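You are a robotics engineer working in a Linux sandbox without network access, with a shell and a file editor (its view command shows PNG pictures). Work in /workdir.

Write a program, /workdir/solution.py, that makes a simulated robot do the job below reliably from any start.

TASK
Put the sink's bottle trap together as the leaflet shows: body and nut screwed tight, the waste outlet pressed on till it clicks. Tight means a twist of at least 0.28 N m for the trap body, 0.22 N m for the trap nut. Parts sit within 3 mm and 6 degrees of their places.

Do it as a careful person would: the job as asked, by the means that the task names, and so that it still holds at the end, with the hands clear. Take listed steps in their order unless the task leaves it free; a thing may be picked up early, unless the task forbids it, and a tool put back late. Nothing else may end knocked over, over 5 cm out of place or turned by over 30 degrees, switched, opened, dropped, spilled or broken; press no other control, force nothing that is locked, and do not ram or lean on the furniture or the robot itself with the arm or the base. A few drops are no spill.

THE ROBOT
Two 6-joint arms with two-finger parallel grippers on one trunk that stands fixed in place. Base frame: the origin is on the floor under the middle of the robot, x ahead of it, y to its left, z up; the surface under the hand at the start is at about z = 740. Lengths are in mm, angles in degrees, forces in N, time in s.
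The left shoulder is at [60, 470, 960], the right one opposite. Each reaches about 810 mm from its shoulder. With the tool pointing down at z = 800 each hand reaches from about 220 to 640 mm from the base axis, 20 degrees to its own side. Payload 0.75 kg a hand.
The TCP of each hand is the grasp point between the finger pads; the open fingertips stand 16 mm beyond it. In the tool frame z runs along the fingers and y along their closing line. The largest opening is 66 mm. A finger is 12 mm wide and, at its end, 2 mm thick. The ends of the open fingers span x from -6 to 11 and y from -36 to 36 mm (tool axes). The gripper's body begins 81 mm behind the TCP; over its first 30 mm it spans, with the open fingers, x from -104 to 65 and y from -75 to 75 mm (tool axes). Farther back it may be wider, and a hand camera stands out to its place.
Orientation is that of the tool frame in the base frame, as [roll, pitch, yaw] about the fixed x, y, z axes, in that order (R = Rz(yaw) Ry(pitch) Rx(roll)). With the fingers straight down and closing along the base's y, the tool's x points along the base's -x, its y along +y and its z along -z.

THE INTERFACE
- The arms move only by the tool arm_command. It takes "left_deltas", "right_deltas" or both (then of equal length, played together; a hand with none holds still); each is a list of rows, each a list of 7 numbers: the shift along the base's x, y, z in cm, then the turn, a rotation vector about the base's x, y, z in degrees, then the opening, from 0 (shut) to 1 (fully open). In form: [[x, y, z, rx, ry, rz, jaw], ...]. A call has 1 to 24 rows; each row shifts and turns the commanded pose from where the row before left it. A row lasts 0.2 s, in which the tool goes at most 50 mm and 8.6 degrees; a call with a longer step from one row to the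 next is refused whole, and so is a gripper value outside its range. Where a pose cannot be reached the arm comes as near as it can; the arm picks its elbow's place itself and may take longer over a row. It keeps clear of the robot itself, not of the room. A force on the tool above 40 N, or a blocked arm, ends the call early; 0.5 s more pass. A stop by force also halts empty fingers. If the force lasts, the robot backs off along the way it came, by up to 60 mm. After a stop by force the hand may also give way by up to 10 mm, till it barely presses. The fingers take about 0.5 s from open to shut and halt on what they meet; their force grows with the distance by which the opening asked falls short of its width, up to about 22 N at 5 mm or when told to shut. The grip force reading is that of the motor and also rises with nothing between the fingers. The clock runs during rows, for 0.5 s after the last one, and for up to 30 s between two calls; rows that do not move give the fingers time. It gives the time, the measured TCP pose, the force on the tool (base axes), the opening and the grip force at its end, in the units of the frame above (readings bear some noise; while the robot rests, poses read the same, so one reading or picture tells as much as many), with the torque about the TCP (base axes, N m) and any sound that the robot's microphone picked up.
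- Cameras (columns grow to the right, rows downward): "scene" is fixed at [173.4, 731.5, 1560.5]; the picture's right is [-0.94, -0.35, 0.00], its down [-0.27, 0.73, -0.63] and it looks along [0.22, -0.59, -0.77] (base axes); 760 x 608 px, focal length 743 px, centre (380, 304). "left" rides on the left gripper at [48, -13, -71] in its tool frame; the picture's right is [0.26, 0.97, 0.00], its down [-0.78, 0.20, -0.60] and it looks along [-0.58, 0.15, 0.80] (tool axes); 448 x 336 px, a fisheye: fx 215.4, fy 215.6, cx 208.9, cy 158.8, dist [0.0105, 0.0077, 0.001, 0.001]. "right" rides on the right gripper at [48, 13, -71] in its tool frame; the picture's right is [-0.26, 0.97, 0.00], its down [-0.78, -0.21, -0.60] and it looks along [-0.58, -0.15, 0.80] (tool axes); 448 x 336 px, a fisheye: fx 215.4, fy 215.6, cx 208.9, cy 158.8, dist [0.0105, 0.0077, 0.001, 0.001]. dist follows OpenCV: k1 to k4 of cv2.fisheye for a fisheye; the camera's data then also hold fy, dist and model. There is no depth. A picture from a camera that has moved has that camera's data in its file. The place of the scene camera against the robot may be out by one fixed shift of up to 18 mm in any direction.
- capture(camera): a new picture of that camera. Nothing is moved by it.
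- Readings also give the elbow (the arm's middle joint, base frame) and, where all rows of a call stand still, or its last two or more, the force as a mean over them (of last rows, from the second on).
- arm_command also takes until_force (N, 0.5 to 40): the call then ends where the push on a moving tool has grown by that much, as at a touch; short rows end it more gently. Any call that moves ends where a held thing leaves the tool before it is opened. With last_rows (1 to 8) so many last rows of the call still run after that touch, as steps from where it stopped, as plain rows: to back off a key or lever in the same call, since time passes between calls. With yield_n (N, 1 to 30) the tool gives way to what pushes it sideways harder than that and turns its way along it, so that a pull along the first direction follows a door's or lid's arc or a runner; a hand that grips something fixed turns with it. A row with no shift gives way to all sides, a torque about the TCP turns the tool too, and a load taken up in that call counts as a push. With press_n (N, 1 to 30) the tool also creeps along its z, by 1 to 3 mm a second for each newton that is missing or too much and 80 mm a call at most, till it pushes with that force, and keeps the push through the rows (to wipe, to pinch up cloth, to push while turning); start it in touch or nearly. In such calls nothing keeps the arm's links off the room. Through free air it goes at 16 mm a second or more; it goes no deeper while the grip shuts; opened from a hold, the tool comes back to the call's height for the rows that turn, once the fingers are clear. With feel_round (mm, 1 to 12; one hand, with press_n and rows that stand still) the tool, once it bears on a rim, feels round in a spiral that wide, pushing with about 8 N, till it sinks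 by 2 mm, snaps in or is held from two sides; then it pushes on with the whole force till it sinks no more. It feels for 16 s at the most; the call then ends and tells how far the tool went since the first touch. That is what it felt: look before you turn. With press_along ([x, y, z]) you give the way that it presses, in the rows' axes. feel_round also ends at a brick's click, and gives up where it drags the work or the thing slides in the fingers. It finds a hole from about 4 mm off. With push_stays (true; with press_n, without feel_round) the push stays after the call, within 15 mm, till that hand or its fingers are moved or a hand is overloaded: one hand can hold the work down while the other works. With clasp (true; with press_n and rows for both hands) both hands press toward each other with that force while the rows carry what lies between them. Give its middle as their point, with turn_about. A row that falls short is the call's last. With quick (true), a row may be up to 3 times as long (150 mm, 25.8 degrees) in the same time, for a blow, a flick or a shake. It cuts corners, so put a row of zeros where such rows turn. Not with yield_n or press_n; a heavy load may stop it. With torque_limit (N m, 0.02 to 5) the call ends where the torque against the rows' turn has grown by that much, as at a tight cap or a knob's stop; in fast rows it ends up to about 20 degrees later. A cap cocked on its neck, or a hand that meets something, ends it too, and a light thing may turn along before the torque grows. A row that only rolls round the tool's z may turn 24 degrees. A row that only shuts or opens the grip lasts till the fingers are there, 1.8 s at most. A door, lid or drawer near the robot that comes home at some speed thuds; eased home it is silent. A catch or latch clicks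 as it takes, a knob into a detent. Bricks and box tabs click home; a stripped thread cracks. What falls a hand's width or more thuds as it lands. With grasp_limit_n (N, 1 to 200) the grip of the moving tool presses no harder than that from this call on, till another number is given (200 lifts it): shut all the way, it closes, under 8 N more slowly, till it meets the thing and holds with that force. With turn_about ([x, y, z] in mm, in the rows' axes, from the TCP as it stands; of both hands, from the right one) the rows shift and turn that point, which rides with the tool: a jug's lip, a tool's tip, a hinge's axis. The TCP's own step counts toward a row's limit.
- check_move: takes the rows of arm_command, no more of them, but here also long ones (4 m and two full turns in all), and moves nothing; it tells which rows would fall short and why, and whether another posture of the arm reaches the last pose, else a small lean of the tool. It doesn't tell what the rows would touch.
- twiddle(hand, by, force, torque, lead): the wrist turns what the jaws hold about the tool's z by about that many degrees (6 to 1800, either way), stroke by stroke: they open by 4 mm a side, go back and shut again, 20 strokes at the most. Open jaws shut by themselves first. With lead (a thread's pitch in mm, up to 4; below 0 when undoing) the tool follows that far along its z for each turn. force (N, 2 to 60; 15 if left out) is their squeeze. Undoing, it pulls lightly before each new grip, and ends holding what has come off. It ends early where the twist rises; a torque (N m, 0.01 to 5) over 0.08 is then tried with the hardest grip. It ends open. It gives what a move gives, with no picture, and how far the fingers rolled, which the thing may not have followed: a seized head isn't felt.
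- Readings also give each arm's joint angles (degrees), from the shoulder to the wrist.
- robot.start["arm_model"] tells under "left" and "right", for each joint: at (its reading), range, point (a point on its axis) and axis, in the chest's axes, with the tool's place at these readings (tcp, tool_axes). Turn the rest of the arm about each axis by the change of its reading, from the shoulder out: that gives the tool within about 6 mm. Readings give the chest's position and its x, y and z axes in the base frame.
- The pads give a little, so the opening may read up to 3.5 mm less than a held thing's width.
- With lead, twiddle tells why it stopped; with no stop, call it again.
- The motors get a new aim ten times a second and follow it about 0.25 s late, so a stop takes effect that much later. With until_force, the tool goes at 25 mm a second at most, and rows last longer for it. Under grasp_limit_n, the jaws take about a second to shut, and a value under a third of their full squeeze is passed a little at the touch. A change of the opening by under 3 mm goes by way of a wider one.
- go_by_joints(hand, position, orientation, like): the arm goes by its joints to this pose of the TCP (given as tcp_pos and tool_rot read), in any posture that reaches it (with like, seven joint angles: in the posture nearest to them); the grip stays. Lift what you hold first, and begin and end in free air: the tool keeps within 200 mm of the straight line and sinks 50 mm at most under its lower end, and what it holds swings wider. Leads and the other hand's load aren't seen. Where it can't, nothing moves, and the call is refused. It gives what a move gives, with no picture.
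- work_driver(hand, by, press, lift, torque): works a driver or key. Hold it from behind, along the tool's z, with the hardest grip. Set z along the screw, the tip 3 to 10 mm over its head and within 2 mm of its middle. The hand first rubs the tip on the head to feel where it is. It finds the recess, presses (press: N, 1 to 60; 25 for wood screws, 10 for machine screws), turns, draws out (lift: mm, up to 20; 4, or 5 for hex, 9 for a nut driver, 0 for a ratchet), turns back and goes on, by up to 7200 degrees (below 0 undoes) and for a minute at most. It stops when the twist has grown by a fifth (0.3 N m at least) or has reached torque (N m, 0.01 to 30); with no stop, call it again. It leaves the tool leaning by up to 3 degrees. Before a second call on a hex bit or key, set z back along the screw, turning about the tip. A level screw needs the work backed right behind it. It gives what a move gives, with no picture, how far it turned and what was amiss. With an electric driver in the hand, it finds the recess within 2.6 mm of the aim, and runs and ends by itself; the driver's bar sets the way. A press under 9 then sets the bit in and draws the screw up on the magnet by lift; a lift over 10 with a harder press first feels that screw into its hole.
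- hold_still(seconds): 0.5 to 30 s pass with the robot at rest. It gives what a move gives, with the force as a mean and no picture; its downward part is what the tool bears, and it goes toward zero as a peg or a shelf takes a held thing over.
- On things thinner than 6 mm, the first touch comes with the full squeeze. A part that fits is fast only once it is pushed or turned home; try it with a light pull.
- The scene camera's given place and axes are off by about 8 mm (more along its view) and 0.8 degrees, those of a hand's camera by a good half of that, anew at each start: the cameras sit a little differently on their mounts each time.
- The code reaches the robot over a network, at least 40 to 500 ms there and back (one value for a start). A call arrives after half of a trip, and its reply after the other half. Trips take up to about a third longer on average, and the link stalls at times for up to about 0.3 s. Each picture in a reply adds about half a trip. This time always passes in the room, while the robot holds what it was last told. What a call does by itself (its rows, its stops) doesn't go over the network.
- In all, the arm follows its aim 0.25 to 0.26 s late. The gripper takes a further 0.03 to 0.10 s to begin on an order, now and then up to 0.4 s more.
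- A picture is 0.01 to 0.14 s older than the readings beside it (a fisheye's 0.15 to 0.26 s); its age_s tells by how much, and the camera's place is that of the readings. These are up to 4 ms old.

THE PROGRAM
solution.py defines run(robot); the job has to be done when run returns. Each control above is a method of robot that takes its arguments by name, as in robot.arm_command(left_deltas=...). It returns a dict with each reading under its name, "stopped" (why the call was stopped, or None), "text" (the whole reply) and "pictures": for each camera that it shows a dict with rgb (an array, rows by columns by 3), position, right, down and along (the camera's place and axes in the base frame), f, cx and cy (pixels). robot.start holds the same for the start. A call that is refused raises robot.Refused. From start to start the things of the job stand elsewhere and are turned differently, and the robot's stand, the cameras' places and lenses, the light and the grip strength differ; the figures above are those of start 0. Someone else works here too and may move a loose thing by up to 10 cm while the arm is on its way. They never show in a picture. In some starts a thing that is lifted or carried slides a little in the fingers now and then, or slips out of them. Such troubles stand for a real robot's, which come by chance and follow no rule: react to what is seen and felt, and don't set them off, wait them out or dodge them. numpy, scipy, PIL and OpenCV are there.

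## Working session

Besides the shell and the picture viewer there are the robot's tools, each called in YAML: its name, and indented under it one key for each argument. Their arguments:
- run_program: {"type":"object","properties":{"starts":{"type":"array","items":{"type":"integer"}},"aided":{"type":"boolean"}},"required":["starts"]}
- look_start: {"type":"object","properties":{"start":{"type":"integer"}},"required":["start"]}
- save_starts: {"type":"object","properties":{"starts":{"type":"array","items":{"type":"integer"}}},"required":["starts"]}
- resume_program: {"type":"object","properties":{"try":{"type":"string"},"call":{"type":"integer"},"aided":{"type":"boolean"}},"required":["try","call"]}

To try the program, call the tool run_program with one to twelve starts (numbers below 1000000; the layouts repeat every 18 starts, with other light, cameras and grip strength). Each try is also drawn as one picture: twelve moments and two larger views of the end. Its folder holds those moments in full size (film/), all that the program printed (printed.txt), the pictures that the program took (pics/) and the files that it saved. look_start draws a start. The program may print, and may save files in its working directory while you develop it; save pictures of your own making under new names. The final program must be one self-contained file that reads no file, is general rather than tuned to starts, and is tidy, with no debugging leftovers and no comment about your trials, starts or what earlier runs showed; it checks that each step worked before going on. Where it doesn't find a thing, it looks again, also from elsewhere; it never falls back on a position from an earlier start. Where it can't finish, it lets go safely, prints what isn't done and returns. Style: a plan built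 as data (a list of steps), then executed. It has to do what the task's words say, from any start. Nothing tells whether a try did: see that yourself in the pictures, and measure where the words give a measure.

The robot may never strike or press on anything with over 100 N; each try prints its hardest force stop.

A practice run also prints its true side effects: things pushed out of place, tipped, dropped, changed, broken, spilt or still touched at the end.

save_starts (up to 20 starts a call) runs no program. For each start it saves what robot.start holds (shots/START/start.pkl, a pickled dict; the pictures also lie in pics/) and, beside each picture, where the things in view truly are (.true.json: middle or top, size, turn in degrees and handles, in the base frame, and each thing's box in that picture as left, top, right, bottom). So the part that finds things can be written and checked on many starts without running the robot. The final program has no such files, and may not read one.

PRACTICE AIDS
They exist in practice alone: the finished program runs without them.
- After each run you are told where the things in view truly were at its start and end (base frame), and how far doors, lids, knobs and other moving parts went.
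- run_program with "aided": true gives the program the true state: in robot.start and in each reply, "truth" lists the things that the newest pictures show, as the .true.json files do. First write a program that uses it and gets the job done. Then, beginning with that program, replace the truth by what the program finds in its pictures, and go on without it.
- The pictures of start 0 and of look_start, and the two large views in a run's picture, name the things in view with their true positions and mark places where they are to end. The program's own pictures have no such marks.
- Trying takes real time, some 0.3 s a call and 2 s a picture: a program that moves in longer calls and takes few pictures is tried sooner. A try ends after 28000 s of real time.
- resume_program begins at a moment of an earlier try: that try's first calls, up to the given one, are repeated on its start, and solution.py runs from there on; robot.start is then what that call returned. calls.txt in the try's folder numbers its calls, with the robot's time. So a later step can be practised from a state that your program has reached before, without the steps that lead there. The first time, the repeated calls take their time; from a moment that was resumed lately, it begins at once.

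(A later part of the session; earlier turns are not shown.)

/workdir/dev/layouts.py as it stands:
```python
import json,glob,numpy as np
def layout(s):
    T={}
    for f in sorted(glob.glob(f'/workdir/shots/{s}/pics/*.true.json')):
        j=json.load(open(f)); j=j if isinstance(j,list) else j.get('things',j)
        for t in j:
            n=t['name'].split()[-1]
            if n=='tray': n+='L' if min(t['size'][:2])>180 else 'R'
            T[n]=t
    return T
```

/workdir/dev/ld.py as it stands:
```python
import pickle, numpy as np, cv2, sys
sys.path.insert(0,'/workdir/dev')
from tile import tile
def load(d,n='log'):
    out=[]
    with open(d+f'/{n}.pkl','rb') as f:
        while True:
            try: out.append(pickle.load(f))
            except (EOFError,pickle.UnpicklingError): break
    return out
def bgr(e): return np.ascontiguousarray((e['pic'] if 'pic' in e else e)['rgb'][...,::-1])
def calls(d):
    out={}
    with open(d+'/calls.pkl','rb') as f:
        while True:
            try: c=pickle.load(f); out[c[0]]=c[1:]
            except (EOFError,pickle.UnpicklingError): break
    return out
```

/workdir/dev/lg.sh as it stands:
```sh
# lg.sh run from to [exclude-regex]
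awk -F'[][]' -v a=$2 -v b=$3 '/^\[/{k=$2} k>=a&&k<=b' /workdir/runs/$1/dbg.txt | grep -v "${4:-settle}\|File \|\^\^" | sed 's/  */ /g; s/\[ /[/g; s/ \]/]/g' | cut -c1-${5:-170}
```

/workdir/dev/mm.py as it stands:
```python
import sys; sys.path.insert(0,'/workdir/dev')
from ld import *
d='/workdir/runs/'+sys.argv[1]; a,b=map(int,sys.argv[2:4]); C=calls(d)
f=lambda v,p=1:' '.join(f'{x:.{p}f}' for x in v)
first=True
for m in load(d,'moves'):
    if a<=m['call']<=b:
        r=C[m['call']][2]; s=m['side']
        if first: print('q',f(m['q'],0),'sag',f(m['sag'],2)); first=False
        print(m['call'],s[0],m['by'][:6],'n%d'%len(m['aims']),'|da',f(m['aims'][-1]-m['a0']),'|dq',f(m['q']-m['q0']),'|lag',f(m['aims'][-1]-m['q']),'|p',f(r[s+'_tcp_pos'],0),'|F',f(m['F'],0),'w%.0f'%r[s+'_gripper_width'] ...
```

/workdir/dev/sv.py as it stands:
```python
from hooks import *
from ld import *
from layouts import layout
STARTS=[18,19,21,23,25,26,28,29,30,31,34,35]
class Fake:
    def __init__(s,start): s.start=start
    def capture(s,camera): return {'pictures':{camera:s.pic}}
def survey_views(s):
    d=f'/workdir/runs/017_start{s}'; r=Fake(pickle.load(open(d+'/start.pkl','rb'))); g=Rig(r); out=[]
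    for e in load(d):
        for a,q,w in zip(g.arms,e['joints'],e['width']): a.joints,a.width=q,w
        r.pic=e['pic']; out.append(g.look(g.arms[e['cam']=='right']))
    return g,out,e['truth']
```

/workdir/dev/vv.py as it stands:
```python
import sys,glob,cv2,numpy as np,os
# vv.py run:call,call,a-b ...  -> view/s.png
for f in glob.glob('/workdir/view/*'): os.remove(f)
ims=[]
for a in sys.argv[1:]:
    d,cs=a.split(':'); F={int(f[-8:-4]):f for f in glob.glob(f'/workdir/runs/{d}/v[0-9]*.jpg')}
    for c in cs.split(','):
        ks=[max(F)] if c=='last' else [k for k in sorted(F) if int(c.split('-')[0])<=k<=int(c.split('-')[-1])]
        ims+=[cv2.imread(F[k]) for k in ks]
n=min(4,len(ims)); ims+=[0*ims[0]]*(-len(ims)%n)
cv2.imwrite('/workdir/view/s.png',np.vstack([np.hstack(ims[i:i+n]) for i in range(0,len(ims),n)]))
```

```bash
cd /workdir/dev && cat > t15.py <<'E'
from sv import *
import glob
np.set_printoptions(precision=2); R=[]
for run in ('020','024'):
  for d in sorted(glob.glob(f'/workdir/runs/{run}_start*')):
    if run=='020' and d[-3:] in('111','123','112','110','120'): continue
    M=load(d,'moves')
    for p,m in zip(M,M[1:]):
        if m['by']=='sink' and m['F'][2]<3 and (m['q']-m['q0'])[1]>.6 and (m['aims'][-1]-m['q'])[1]<.15 and m['q'][4]>20: R.append(np.r_[m['a0']-m['q0'],m['q']-m['q0'],m['sag'],p['by']=='settle',p['q']-p['q0']])
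R=np.array(R); print(len(R))
for j in (0,2,3,4):
    for s in (1,0):
        r=R[R[:,18]==s]; x,y=r[:,j],r[:,6+j]; o=np.argsort(x); g=np.array_split(o,6)
        print(j,s,len(r),'sd %.2f'%y.std(),' '.join('%.2f:%.2f±%.2f'%(x[k].mean(),y[k].mean(),y[k].std()) for k in g),'sag %.2f±%.2f'%(r[:,12+j].mean(),r[:,12+j].std()))
E
python3 t15.py | sed 's/0\././g'; python3 mm.py 024_start120 293 300 | sed 's/0\././g'
```

```text
234
0 1 117 sd .05 -.48:-.04±.03 -.23:-.05±.04 -.05:-.02±.05 .08:.02±.04 .21:.03±.03 .42:.04±.04 sag -.07±.18
0 0 117 sd .06 -.48:-.05±.05 -.27:-.04±.06 -.11:-.04±.04 .02:-.00±.03 .13:.01±.02 .37:.06±.06 sag -.04±.15
2 1 117 sd .28 -1.57:-.01±.14 -1.03:-.11±.28 -.76:.01±.20 -.46:.09±.24 -.17:.05±.33 .22:.28±.31 sag -.51±.58
2 0 117 sd .32 -1.22:.03±.24 -.78:.18±.23 -.47:.26±.34 -.23:.29±.30 .09:.41±.22 .56:.51±.35 sag -.56±.54
3 1 117 sd .15 -.38:-.06±.09 -.20:-.02±.09 -.08:.04±.10 .00:.10±.21 .14:.00±.17 .36:.03±.11 sag -.01±.17
3 0 117 sd .16 -.28:-.07±.17 -.16:-.08±.12 -.06:.00±.14 .04:-.01±.14 .15:.03±.13 .31:.09±.17 sag .01±.13
4 1 117 sd .33 -.83:-.19±.30 -.49:-.34±.32 -.24:-.29±.30 -.02:-.03±.33 .20:.06±.24 .56:.03±.23 sag -.11±.42
4 0 117 sd .31 -.89:-.31±.25 -.46:-.30±.30 -.18:-.29±.31 -.00:-.06±.26 .20:.03±.20 .51:.09±.24 sag -.07±.39
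q 49 4 103 0 56 -1 sag -.11 -1.13 -.52 .16 .21 .06
294 r sink n8 |da .0 2.1 .0 .0 .0 .0 |dq -.1 1.0 .1 .1 .1 -.2 |lag -.4 -.4 -.4 .3 .1 -.0 |p 342 -149 980 |F -0 -0 0 w31
295 r settle n3 |da .0 .0 .5 .0 -.7 .0 |dq -.0 .2 .0 -.0 -.1 -.0 |lag -.3 -.7 .1 .3 -.5 -.0 |p 342 -149 978 |F 1 -0 1 w31
296 r settle n3 |da .4 .0 .0 .0 -.2 .0 |dq .0 .1 .2 -.1 -.5 .1 |lag .0 -.8 -.1 .4 -.2 -.1 |p 343 -148 977 |F 2 0 1 w31
298 r settle n3 |da .1 .0 .0 .0 -.2 .0 |dq -.0 -.0 .1 .3 -.5 -.1 |lag .2 -.7 -.2 .1 .1 .0 |p 343 -147 977 |F 2 0 1 w31
299 r sink n9 |da .0 1.5 .0 .0 .0 .0 |dq .0 .5 .1 -.2 -.5 -.2 |lag .1 .2 -.3 .3 .6 .3 |p 344 -146 973 |F -2 -4 7 w31
300 r sink n5 |da .0 .4 .0 .0 .0 .0 |dq -.0 .1 -.1 .0 .0 -.0 |lag .1 .5 -.2 .3 .6 .3 |p 344 -146 973 |F -3 -3 11 w31
```

```bash
cd /workdir && sh dev/lg.sh 024_start116 491 660 'travel\|grasps\|settle\|strange\|load ch' 175 | head -32; echo; sh dev/lg.sh 024_start110 503 527 'travel\|grasps\|settle' 150 | head; echo; sh dev/lg.sh 024_start112 418 423 'settle' 200;  echo; sh dev/lg.sh 024_start123 512 570 'travel\|settle\|strange' 150 | head -20; python3 dev/vv.py 024_start116:499,508 024_start110:510 2>&1 | tail -1; ls runs/024_start116/v05[01]*
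```

```text
[491] stack moved [-0.1 0. 0.4] err [3.2 -3.2 0.6] tilt [-0.4 -0.3] q 0.75/237 0.75/219 0.75/232 0.70/240 rel [0.4 -0.1 180.2] [2. -1. 180.]
[491] hover [0.4 -0.1 180.2]
[492] entered [-1.7 -2.3 167.3] rim 175 F [-4. -2.1 0.]
[493] down [0.8 1. 147.] F [-0.3 0.4 5.]
[494] seated [-0.2 0.5 137.4] F [-3.3 -2.7 5.6] nut [385. -156.] z875 yaw72 t5 | cup [384. -156.] z740 yaw-140 t0
[499] stack moved [-0.8 0.1 -0.4] err [2.6 -4.1 0.3] tilt [-0.7 -0.7] q 0.77/295
[499] sits nut 0.54/66 nut [384. -156.] z876 yaw72 t0 | cup [384. -156.] z740 yaw-140 t0
[499] TROUBLE the nut is not seen at its seat
[506] stack moved [1.4 1.9 0.9] err [4.8 -1. 1.2] tilt [-0.4 -0.9] q 0.75/264
[508] stack moved [-0.3 -1.3 -1.] err [4.7 -2.6 0.1] tilt [-0.4 -0.9] q 0.70/255 0.69/271
[510] stack moved [0.9 0. -0.3] err [6.3 -2.7 -0.1] tilt [-0.5 -1.1] q 0.68/257 0.69/276 0.76/262
[510] sits nut 0.41/60 0.40/59 0.60/64 nut [384. -156.] z876 yaw72 t0 | cup [384. -156.] z740 yaw-140 t0
[530] recognise nut [(17, 0.0), (15, 90.0), (14, 90.0), (12, 180.0), (6, 90.0)] nut [384. -156.] z876 yaw72 t0
[540] recognise nut [(26, 90.0), (24, 90.0), (22, 90.0), (20, 90.0), (18, 0.0)] nut [384. -156.] z876 yaw72 t0
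[551] recognise nut [(19, 90.0), (18, 90.0), (18, 0.0), (16, 90.0), (14, 90.0)] nut [384. -156.] z876 yaw72 t0
[597] recognise nut [(13, 0.0), (7, 90.0), (6, 90.0), (4, 180.0)] nut [384. -156.] z876 yaw72 t0
[607] recognise nut [(27, 90.0), (26, 90.0), (25, 90.0), (25, 0.0), (23, 180.0)] nut [384. -156.] z876 yaw72 t0
[617] recognise nut [(26, 90.0), (25, 90.0), (23, 90.0), (16, 90.0), (15, 0.0)] nut [384. -156.] z876 yaw72 t0
[617] TROUBLE the nut can't be seen
[624] stack moved [-0.7 1.2 0.7] err [4.8 -1.3 0.6] tilt [-0.4 -0.9] q 0.85/261
[626] stack moved [-0.3 -1. -0.6] err [4.6 -2.7 0.] tilt [-0.6 -0.9] q 0.82/257 0.75/271
[628] stack moved [0.8 -0.1 -0.1] err [6.1 -3. -0.1] tilt [-0.6 -1.1] q 0.82/258 0.74/272 0.66/268
[628] sits nut 0.66/57 0.54/59 0.48/67 nut [384. -156.] z876 yaw72 t0 | cup [384. -156.] z740 yaw-140 t0
[631] stack moved [-0.5 1.1 0.6] err [4.8 -1.3 0.4] tilt [-0.5 -0.9] q 0.85/255
[633] stack moved [-0.1 -1.2 -0.6] err [4.7 -3.1 -0.2] tilt [-0.6 -0.9] q 0.81/257 0.76/276
[635] stack moved [0.7 0.2 0.1] err [6. -2.9 -0.1] tilt [-0.6 -1.1] q 0.83/257 0.77/275 0.73/274
[641] gripped nut 47.7 miss [1.1 -1. 0.4]
[641] press [3. 3.2 -0.] [388.4 -157.9 885.8] lag [-0.2 -2.6 0.5 0.1 0.1 -0.]
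[642] press [2.5 2.4 1.8] [389.8 -158.2 885.9] lag [-0.1 -1.9 0.4 0.3 0.4 0.]
[643] press [-0.9 -0.8 3.] [389.9 -158.1 886.] lag [-0.1 -1.3 0.4 0.4 0.6 0.]
[644] press [-1.9 -1.7 7.5] [390.4 -157.6 885.7] lag [-0.1 -1.1 0.9 0.3 0.3 -0.]
[645] press [-2.2 -0.6 12.2] [389.9 -157.2 885.1] lag [-0.1 -0.6 1.3 0.1 0.1 -0.]

[505] seated [3.3 2.3 199.4] F [-3.3 -6.2 5.7] sieve [413. 65.] z940 yaw44 t2 | cup [409. 62.] z740 yaw44 t1
[510] stack moved [0.6 0.5 0.1] err [-1.4 -0.6 2.7] tilt [-0.2 -0.4] q 0.68/333
[510] sits sieve 0.44/76 sieve [408. 61.] z940 yaw44 t0 | cup [408. 61.] z740 yaw44 t0
[510] TROUBLE the sieve is not seen at its seat
[518] stack moved [5.8 -1.4 0.9] err [2.4 -2.7 3.6] tilt [-0.4 0.1] q 0.75/347
[520] stack moved [-1.4 -0.8 -1.7] err [0.6 -1.9 1.9] tilt [-0. 0.2] q 0.68/340 0.70/351
[522] stack moved [-0.2 -0.4 -0.] err [0.5 -2.2 1.9] tilt [0. 0.2] q 0.68/341 0.70/351 0.69/305
[522] sits sieve 0.53/76 0.42/76 0.58/72 sieve [408. 61.] z940 yaw44 t0 | cup [408. 61.] z740 yaw44 t0
[527] === END t=895 cpu=71

[418] gripped nut 47.8 miss [-0.2 -0.4 1.9]
[421] travel left [311.5 55.6 895.3] level 1075 spare -14 ends 60 21
[422] REPLY arm_command {'left hand out of reach, approached as far as the arm can': "row 21 (row 21: the arm can't take that pose from this posture; short by 18.0 mm and 5.0 degrees)"}
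[422] TROUBLE the left arm stopped short: out of reach

[512] sight outlet moved [-1. -0.5 0.1] err [0.9 -1.3 2.3] tilt [0.8 -0.6] q 0.81 271
[512] grasps [0.8]
[514] grasp outlet left tilt 8 heading -63 outlet [293. 6.] z740 yaw50 t0
[516] sight outlet moved [-0.5 2.8 -0.1] err [-0. 1.6 2.3] tilt [0.9 0.] q 0.79 290
[518] sight outlet moved [0.1 0.1 -0.2] err [-0.3 1.9 2.1] tilt [1.2 0.6] q 0.78 333
[528] shut outlet 58.9 miss [0.8 -2.1 2.1] F [1.4 -1.7 -0.9]
[529] TROUBLE the outlet is not in the fingers
[530] REPLY arm_command {'stopped': 'stopped in row 2 (left hand): the held thing left the tool; the commanded pose is now the measured one'}
[530] TROUBLE clearing the right arm stopped short: stopped in row 2 (left hand): the held thing left the tool; the commanded pose is now the measured
[555] recognise outlet [(79, 0.0), (48, 180.0), (45, 80.0), (44, 80.0), (41, 80.0)] outlet [292. 9.] z740 yaw49 t0
[555] grasps [0.8]
[556] grasp outlet left tilt 8 heading -63 outlet [292. 9.] z740 yaw49 t0
[558] sight outlet moved [0.2 -0.3 -0.1] err [-0.4 1.3 2.1] tilt [0.4 0.3] q 0.80 284
[561] sight outlet moved [0.1 -0. -0.] err [-0.3 1.5 2.1] tilt [0.7 0.3] q 0.79 326
[565] shut outlet 59.1 miss [0.5 -0.1 -0.4] F [1.9 -4.8 -0.2]
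[566] REPLY arm_command {'stopped': 'stopped in row 5 (left hand): the held thing left the tool; the commanded pose is now the measured one'}
[566] TROUBLE the left arm stopped short: stopped in row 5 (left hand): the held thing left the tool; the commanded pose is now the measured one
runs/024_start116/v0506.jpg
runs/024_start116/v0508.jpg
runs/024_start116/v0510.jpg
```

```bash
cd /workdir && wc -l src/*.py && cat src/70_assembly.py
```

```text
   16 src/00_head.py
   83 src/10_geometry.py
  246 src/20_arm.py
   84 src/30_shapes.py
   25 src/31_profiles.py
   16 src/32_parts.py
  264 src/40_vision.py
  140 src/45_spotting.py
   64 src/50_rig.py
  163 src/55_bench.py
  388 src/60_handling.py
  412 src/70_assembly.py
   51 src/90_plan.py
 1952 total
# ---------------------------------------------------------------- putting the trap together

SCREWING_REACH = 562.0
STROKE, STROKE_LEAD = 320.0, 2.7
SIDE_TILT, SIDE_HEIGHT, SIDE_POINT = 74.0, 33.0, np.array([2.5, 0.0, 7.0])
SIDE_WAY = ((70, 90), (60, 20), (36, 4), (0, 0))


def side_pose(arm, foot, back=0.0, up=0.0):
    """The tool pose that holds the cup from the side, or one on the way there."""
    heading = arm.heading_to(foot)
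    point = foot + apply(turn(z=heading), (-back, 0, SIDE_HEIGHT + up))
    return tool_pose(point, heading, SIDE_TILT) @ shift(*-SIDE_POINT)


def lift_for_holder(holder, foot, obstacles):
    """How far the stack has to be lifted off this foot for that hand to get at the cup."""
    for lift in range(26, 135, 12):
        poses = [side_pose(holder, foot + lift * UP, *stage) for stage in SIDE_WAY]
        if all(holder.slack(pose) > 0 and holder.joints_for(pose)[4] < -10
               and clearance(pose, MAX_OPENING, obstacles) > 11 for pose in poses):
            return lift
    return np.inf


def rolled(arm):
    """How far the hand is turned clockwise from facing away from its shoulder."""
    return wrap(arm.heading_to(arm.pose[:3, 3]) + 90 - bearing(arm.pose[:, 1]))


class Fitter(Handler):
    """The steps of the job. Each can be tried again after clear_hands."""

    def choose_site(self, cup):
        """A level place with room round it where one hand can screw while the other holds."""
        bench, arms = self.bench, self.rig.arms
        spots = bench.level_spots(46)
        reach = np.array([arm.reach_to(spots) for arm in arms])
        near, far = np.sort(reach, 0)
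        usable = (spots[:, 0] >= 350) & (near < SCREWING_REACH - 8) & (near > 330) & (far < 760)
        if bench.stack:
            usable &= self.nearest_arm(bench.stack.pose[:3, 3]).reach_to(spots) < SCREWING_REACH
        spots, reach = spots[usable], reach[:, usable]
        cost = np.maximum(reach - 540, 0).sum(0) / 45 + (spots[:, 0] < 365) * 0.5
        if "body" in bench.parts:
            cost += 2.0 * (self.nearest_arm(bench.parts["body"].pose[:3, 3]).reach_to(spots) > SCREWING_REACH)
        for thing in bench.things(cup):
            gap = norm(spots[:, None, :2] - thing.skin()[:, :2], axis=2).min(1)
            cost += (np.maximum(100 - gap, 0) / 25) ** 2 + 50 * (gap < 48)
        obstacles, options = bench.obstacles(cup), []
        for k in np.argsort(cost)[:120:2]:
            options.append((cost[k] + lift_for_holder(arms[reach[:, k].argmax()], spots[k], obstacles) / 30, k))
        if min(options, default=(np.inf,))[0] > 50:
            raise Failed("there is no room on the table to work in")
        #D say('site', spots[min(options)[1]], 'cost %.1f %.1f' % (cost[min(options)[1]], min(options)[0]), 'reach', reach[:, min(options)[1]])
        return spots[min(options)[1]]

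    def stand_cup(self):
        """Stands the cup where both hands can work on it."""
        bench = self.bench
        site = self.choose_site(bench.parts.get("cup"))
        arm, heading = self.fetch("cup", site, 20)
        self.set_down(arm, "cup", self.carrying_pose(arm, site, heading) @ arm.grip)
        if "cup" in bench.lost or norm(bench.parts["cup"].pose[:2, 3] - site[:2]) > 15:
            raise Failed("the cup doesn't stand where it was put")
        bench.stack = Stack(bench.parts.pop("cup").pose)

    def sight_stack(self, arm, views, reach, depth, turned=False):
        """Corrects the stack's pose, off by up to reach sideways and depth in height, from one more picture."""
        stack, view = self.bench.stack, self.rig.look(arm)
        if arm.load:
            self.sight_load(view)
        before = stack.pose
        if not views:
            stack.pose = upright(stack.pose, stack.top)
            locate(view, stack, stack.top, reach, depth)
            stack.pose = upright(stack.pose, stack.top)
        else:
            shifts = grid((reach, 0.8), (reach, 0.8), (depth, 2))
            score = search(view, stack, shifts) - 0.001 * norm(shifts, axis=1)
            stack.pose = shift(*shifts[score.argmax()]) @ stack.pose
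        if turned and "body" in stack.seats:
            find_spout([*views, view], stack)
        fit([*views, view], [stack],
            [(stack, stack.pose @ shift(z=stack.top), [0.4, 0.4, 4, 3, 3, min(depth, 1)])]
            + [(earlier, earlier.pose, [0.08, 0.08, 0.1, 0.15, 0.15, 0.15]) for earlier in views])
        views.append(view)
        #D say('  stack moved', on_axis(stack.pose, stack.top) - on_axis(before, stack.top), err('cup', stack.pose), 'q', *['%.2f/%d' % agreement(v, stack) for v in views], *(['rel', self.offset_of_load(arm), rel(self, arm)] if arm.load else [])); pic('stack', view, [stack, *view.around])
        stack.astray = len(views) == 1 and agreement(view, stack)[0] < 0.36
        if stack.astray:
            stack.pose = before
            raise Failed("the stack is not where it was")

    def find_stack(self):
        """Looks for the stack round its last place."""
        stack = self.bench.stack
        last = self.bench.floor_at(stack.pose[:3, 3])
        stack.pose = shift(*last)
        shifts, score = grid((130, 2), (130, 2), (0, 1)), np.zeros((131, 131))
        for view in self.look_at(last + stack.top * UP):
            score += cv2.dilate(search(view, stack, shifts, span=2).reshape(score.shape), np.ones((3, 3)))
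        stack.pose = shift(*self.bench.floor_at(last + shifts[score.argmax()]))
        #D say('  stack found', stack.pose[:3, 3], score.max(), err('cup', stack.pose))
        self.inspect_stack()
        stack.in_the_way |= norm(stack.pose[:2, 3] - last[:2]) > 25

    def move_stack(self):
        """Carries the stack to a place with more room."""
        stack = self.bench.stack
        stack.in_the_way = False
        site, name = self.choose_site(stack), max(stack.fastened, key=stack.seats.get)
        arm, _ = self.inspect_stack()
        self.lift_stack(arm, name, PARTS[name].grip, 20)
        self.travel(arm, self.carrying_pose(arm, site + 20 * UP, arm.heading_to(site)))
        self.lower_stack(arm, site)

    def get_ready(self):
        """Sees to a stack that has gone astray or stands in the way."""
        stack = self.bench and self.bench.stack
        if stack and stack.astray:
            self.find_stack()
        if stack and stack.in_the_way:
            self.move_stack()

    def inspect_stack(self):
        """Brings the hand that screws over the stack and looks at it from all sides; gives that arm and its views."""
        stack, views = self.bench.stack, []
        arm = self.nearest_arm(stack.pose[:3, 3])
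        self.park(self.rig.other(arm))
        arm.opening = MAX_OPENING
        for roll in (120, 0, -120):
            self.travel(arm, arm.within_reach(self.axis_pose(arm, stack.top + 14, roll)))
            self.sight_stack(arm, views, 2 if views else 14, 1 if views else 6, turned=True)
        return arm, views

    def offset_of_load(self, arm):
        """Where the load's foot is from the stack's foot, with z along the stack."""
        stack = self.bench.stack
        return apply(turn(*swing(stack.pose[:3, 2], UP)), (arm.pose @ arm.grip - stack.pose)[:3, 3])

    def sits(self, name, views):
        """Whether one of these pictures shows the part at its seat."""
        stack = self.bench.stack
        seen = [agreement(view, stack.part(name), [stack]) for view in views]
        #D say('  sits', name, *['%.2f/%d' % s for s in seen], tr(name, 'cup'))
        return any(share > (0.45 if PARTS[name].ring[3] == STEEL else 0.6) and count > 15 for share, count in seen)

    def fell_on(self, name, seat):
        """Whether a part that was lost near the stack has come to rest at its seat."""
        stack = self.bench.stack
        if name in self.bench.lost and norm(self.bench.lost[name] - stack.pose[:3, 3]) < 30:
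            stack.seat(name, seat)
            try:
                if self.sits(name, self.inspect_stack()[1]):
                    del self.bench.lost[name]
            finally:
                stack.seat(name, None if name in self.bench.lost else seat)
        return name in stack.seats

    def put_on(self, name, rim, seat, tilts=TILTS):
        """Fetches a part, leads its foot past a rim and lowers it onto its seat; gives the arm, still holding."""
        stack = self.bench.stack
        arm, heading = self.fetch(name, on_axis(stack.pose, seat), stack.top - seat + 22, tilts)
        views = []

        def at(height):
            return self.carrying_pose(arm, on_axis(stack.pose, height), heading, stack.pose[:3, 2])

        def height():
            return self.offset_of_load(arm)[2]

        ahead = apply(turn(z=heading), (PARTS[name].ahead, 0, 0))
        self.travel(arm, arm.within_reach(shift(*ahead) @ at(stack.top + 24)))
        self.check_hold(arm, name)
        self.sight_stack(arm, views, 14, 6)
        if rim < stack.top - 5:
            arm.line(at(stack.top + 10), 8)
            self.sight_stack(arm, views, 2, 1)
            arm.settle(at(stack.top + 8), arm.grip[:3, 3], 1.5)
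        for _ in range(5):
            arm.line(arm.swung_up(at(rim - 1), arm.grip[:3, 3], 14), 6)
            self.sight_stack(arm, views, 2 if views else 8, 1)
            arm.sink(height() - rim - 6)
            arm.settle(at(rim - 1), arm.grip[:3, 3], 1.0, gap=5)
            self.sight_stack(arm, views, 0, 1)
            arm.settle(at(rim - 1), arm.grip[:3, 3], 0.6, gap=5)
            #D say('  hover', self.offset_of_load(arm))
            arm.sink(height() - rim + 6)
            #D say('  entered', self.offset_of_load(arm), 'rim', rim, 'F', arm.force)
            if height() < max(rim - 3.5, seat + 2):
                break
            arm.sink(3)
            #D say('  AGAIN', self.offset_of_load(arm), 'F', arm.force); pic('again', self.rig.look(arm), [stack])
            if height() < rim - 3.5:
                break
            views = []
        else:
            raise Failed(f"the {name} doesn't go on")
        if height() > seat + 14:
            arm.line(at(seat + 9), 4, learn=False)
            #D say('  down', self.offset_of_load(arm), 'F', arm.force)
        for _ in range(3):
            if height() > seat + 3:
                arm.settle(at(seat), arm.grip[:3, 3], 1.5, gap=height() - seat)
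            self.touch_down(arm, min(height() - seat, 10))
            #D say('  seated', self.offset_of_load(arm), 'F', arm.force, tr(name, 'cup'))
            if height() < seat + 3.5:
                stack.seat(name, seat)
                del self.bench.parts[name]
                arm.load = None
                return arm
        raise Failed(f"the {name} doesn't go down to its seat")

    def leave_stack(self, arm, name):
        """Lets go of a part on the stack and looks whether it stays at its seat."""
        stack, views = self.bench.stack, []
        self.let_go(arm, PARTS[name].width + 16, self.depth_in_stack(arm))
        arm.set_jaws(MAX_OPENING)
        self.sight_stack(arm, views, 10, 0.5)
        if not self.sits(name, views):
            stack.seat(name, None)
            self.bench.lose(name, stack.pose[:3, 3])
            raise Failed(f"the {name} is not seen at its seat")

    def depth_in_stack(self, arm):
        """How far the hand has to rise for its fingers and its load to be clear of the stack."""
        stack = self.bench.stack
        lowest = min([apply(arm.pose, TIPS)] + ([(arm.pose @ arm.grip)[:3, 3]] if arm.load else []), key=lambda p: p[2])
        if stack is None or norm(lowest[:2] - stack.pose[:2, 3]) > 70:
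            return 0.0
        return max(on_axis(stack.pose, stack.top + 14)[2] - lowest[2], 0)

    def insert(self, name, rim, seat):
        """Lays a loose part on the stack."""
        if not self.fell_on(name, seat):
            self.leave_stack(self.put_on(name, rim, seat), name)

    def press_on(self, name, rim, rest, seat):
        """Sets a part on the stack and presses it, harder and harder, till it clicks."""
        stack = self.bench.stack
        self.rig.clicked &= name not in self.bench.parts
        arm = self.take_over(name) if self.fell_on(name, rest) else self.put_on(name, rim, rest)
        for force in (8, 12, 17, 24):
            arm.press(force)
            #D say('  pressed', force, self.rig.clicked, arm.force, tr(name, 'pipe', 'cup'))
            if self.rig.clicked:
                stack.seat(name, seat)
                stack.fastened.add(name)
                return self.leave_stack(arm, name)
        raise Failed(f"the {name} doesn't click")

    def axis_pose(self, arm, height, roll, point=ON_AXIS):
        """The tool along the stack's axis with a point of its fingers at this height and the wrist rolled that far."""
        stack = self.bench.stack
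        return (shift(*on_axis(stack.pose, height)) @ turn(*swing(UP, stack.pose[:3, 2]))
                @ tool_pose((0, 0, 0), arm.heading_to(stack.pose[:3, 3]) - roll) @ shift(*-point))

    def grip_from_above(self, arm, name, height, point=ON_AXIS):
        """Grips a part of the stack this high over its own foot."""
        height += self.bench.stack.seats[name]
        arm.line(self.axis_pose(arm, height + 0.5, rolled(arm), point), 6)
        arm.settle(self.axis_pose(arm, height, rolled(arm), point), point, 1.1)
        arm.set_jaws(0)
        #D say('  gripped', name, arm.width, 'miss', apply(inv(arm.pose), on_axis(self.bench.stack.pose, height)) - point)
        if arm.width < PARTS[name].width - 3.5:
            raise Failed(f"the {name} is not in the fingers")

    def take_over(self, name):
        """Grips a part of the stack along its axis; gives the arm."""
        arm, _ = self.inspect_stack()
        arm.roll(-STROKE / 2 - rolled(arm))
        self.grip_from_above(arm, name, PARTS[name].grip)
        return arm

    def screw_on(self, name, rim, rest, seat, tilts):
        """Sets a part on its thread and turns it down."""
        arm = None if self.fell_on(name, rest) else self.put_on(name, rim, rest, tilts)
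        if arm and arm.pose[2, 2] > -0.997:
            self.leave_stack(arm, name)
            arm = None
        self.run_down(arm or self.take_over(name), name, seat)

    def run_down(self, arm, name, seat):
        """Turns the gripped part, stroke by stroke, till it sinks no more; pressing keeps the cup from turning along."""
        stack = self.bench.stack
        for stroke in range(9):
            if stroke:
                self.grip_from_above(arm, name, PARTS[name].grip)
            arm.press(14)
            before = arm.pose[2, 3]
            arm.roll(STROKE / 2 - rolled(arm))
            drop = np.clip(before - arm.pose[2, 3], 0, STROKE_LEAD)
            #D say('  stroke drop %.1f' % (before - arm.pose[2, 3]), 'F', arm.force, 'Mz', arm.moment[2], 'w', arm.width, tr(name, 'cup'))
            stack.seat(name, max(seat, stack.seats[name] - drop))
            self.let_go(arm, MAX_OPENING, 0)
            stack.pose = shift(*(apply(arm.pose, ON_AXIS) - stack.pose[:3, 3])[:2]) @ upright(stack.pose)
            if drop < 1.5 and stack.seats[name] < seat + (2.5 if stroke > 4 else 0.5):
                stack.seat(name, seat)
                stack.fastened.add(name)
                return self.rise(arm, self.depth_in_stack(arm))
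            arm.roll(-STROKE / 2 - rolled(arm))
            self.sight_stack(arm, [], 4, 0.3, turned=True)
        raise Failed(f"the {name} doesn't run down its thread")

    def lift_stack(self, arm, name, height, lift):
        """Lifts the stack by a fastened part, with the fingers clear of the spout."""
        stack = self.bench.stack
        facing = arm.heading_to(stack.pose[:3, 3]) + 180
        arm.roll(np.clip(wrap(facing - bearing(stack.pose[:, 0])), -168, 168) - rolled(arm))
        self.sight_stack(arm, [], 2, 0.5)
        self.grip_from_above(arm, name, height, TIPS)
        arm.load, arm.grip, arm.origin = stack, inv(arm.pose) @ stack.pose, stack.pose
        self.rise(arm, lift, 6)

    def lower_stack(self, arm, foot):
        stack = self.bench.stack
        arm.line(shift(*foot + 6 * UP - (arm.pose @ arm.grip)[:3, 3]) @ arm.pose, 5)
        self.touch_down(arm, 5)
        self.let_go(arm, MAX_OPENING, stack.top + 14 - apply(inv(arm.grip), TIPS)[2])
        self.sight_stack(arm, [], 8, 6)

    def tighten(self, name, height, twist):
        """Lifts the stack by a screwed part and twists that against the other hand, which holds the cup."""
        stack = self.bench.stack
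        if name not in stack.fastened:
            self.run_down(self.take_over(name), name, stack.seats[name])
        arm, views = self.inspect_stack()
        holder, foot = self.rig.other(arm), stack.pose[:3, 3].copy()
        self.check_places(views, side_pose(holder, foot, 100)[:3, 3], 200)
        lift = lift_for_holder(holder, self.bench.floor_at(foot), self.bench.obstacles(stack))
        #D say('  lift', lift, 'spout', err('body', stack.pose @ shift(z=56)))
        if lift == np.inf:
            stack.in_the_way = True
            raise Failed("there is no room to hold the cup")
        self.park(holder)
        self.travel(arm, self.axis_pose(arm, stack.top + 14, -120))
        self.lift_stack(arm, name, height, lift)
        arm.roll(wrap(arm.heading_to(foot) + 180 - holder.heading_to(foot)) - 20 - rolled(arm))
        arm.roll(8)
        friction = arm.moment[2]
        stack.pose = arm.pose @ arm.grip
        self.hold_cup(holder)
        reached = self.twist(arm, friction, twist + 0.13)
        #D self.rig.look(holder); say('  twisted %.2f' % reached, tr(name, 'body', 'cup'))
        self.release_cup(holder)
        self.lower_stack(arm, foot)
        if reached < twist / 2:
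            stack.fastened.remove(name)
        if reached < twist + 0.03:
            raise Failed(f"the {name} is not tight")

    @staticmethod
    def twist(arm, friction, goal):
        """Twists up to a torque, or till the fingers slip; gives the greatest torque beyond the wrist's friction."""
        torques, width = [], arm.width
        for _ in range(25):
            arm.roll(2.5)
            torques.append(arm.moment[2] - friction)
            #D h = arm.rig.other(arm); say('   twist Mz %.2f fr %.2f lag %.2f' % (arm.moment[2], friction, arm.aim[5] - arm.joints[5]), 'holder', h.moment[2], arm.width, h.width)
            slipping = max(torques) > goal / 2 and np.argmax(torques) < len(torques) - 2
            if torques[-1] >= goal or slipping or arm.width < width - 0.8:
                break
        arm.ease()
        return max(torques)

    def hold_cup(self, arm):
        stack, views = self.bench.stack, []
        arm.opening, arm.span = MAX_OPENING, PARTS["cup"].width
        self.travel(arm, side_pose(arm, stack.pose[:3, 3], *SIDE_WAY[0]))
        for stage in SIDE_WAY[1:-1]:
            arm.line(side_pose(arm, stack.pose[:3, 3], *stage), 12)
            self.sight_stack(arm, views, 3 if views else 14, 2 if views else 14)
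        arm.settle(side_pose(arm, stack.pose[:3, 3], *SIDE_WAY[-2]), SIDE_POINT, 1.5)
        arm.line(side_pose(arm, stack.pose[:3, 3]), 6)
        arm.settle(side_pose(arm, stack.pose[:3, 3]), SIDE_POINT, 1.2)
        arm.set_jaws(0)
        #D say('  holder', arm.width, arm.force)
        self.check_hold(arm, "cup")

    def release_cup(self, arm):
        foot = self.bench.stack.pose[:3, 3]
        self.let_go(arm, MAX_OPENING, 0)
        for stage in SIDE_WAY[1::-1]:
            arm.line(side_pose(arm, foot, *stage), 10)
        self.park(arm)

    def clear_hands(self):
        """Gets both hands empty and out of the way, whatever they were at."""
        for arm in sorted(self.rig.arms, key=lambda arm: -arm.pose[2, 2]):
            if arm.pose[2, 2] > -0.5:
                self.release_cup(arm)
            elif arm.load:
                self.put_back(arm)
            else:
                self.let_go(arm, max(arm.opening, arm.width + 16), self.depth_in_stack(arm) if self.bench else 0)
            self.park(arm)

    def put_back(self, arm):
        """Puts the load back where it was taken from, or notes where the hand lost it."""
        bench, foot, held = self.bench, arm.origin[:3, 3], 5 < arm.width < MAX_OPENING - 3
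        name = next((name for name, thing in bench.parts.items() if thing is arm.load), None)
        if not name and held:
            self.lower_stack(arm, foot)
        elif not name:
            self.let_go(arm, MAX_OPENING, bench.stack.top + 14 - apply(inv(arm.grip), TIPS)[2])
            bench.stack.pose, bench.stack.astray = upright(bench.stack.pose), True
        elif held:
            self.rise(arm, self.depth_in_stack(arm), 5)
            self.set_down(arm, name, arm.origin)
        else:
            bench.lose(name, apply(arm.pose, TIPS))
            self.let_go(arm, MAX_OPENING, self.depth_in_stack(arm))
```

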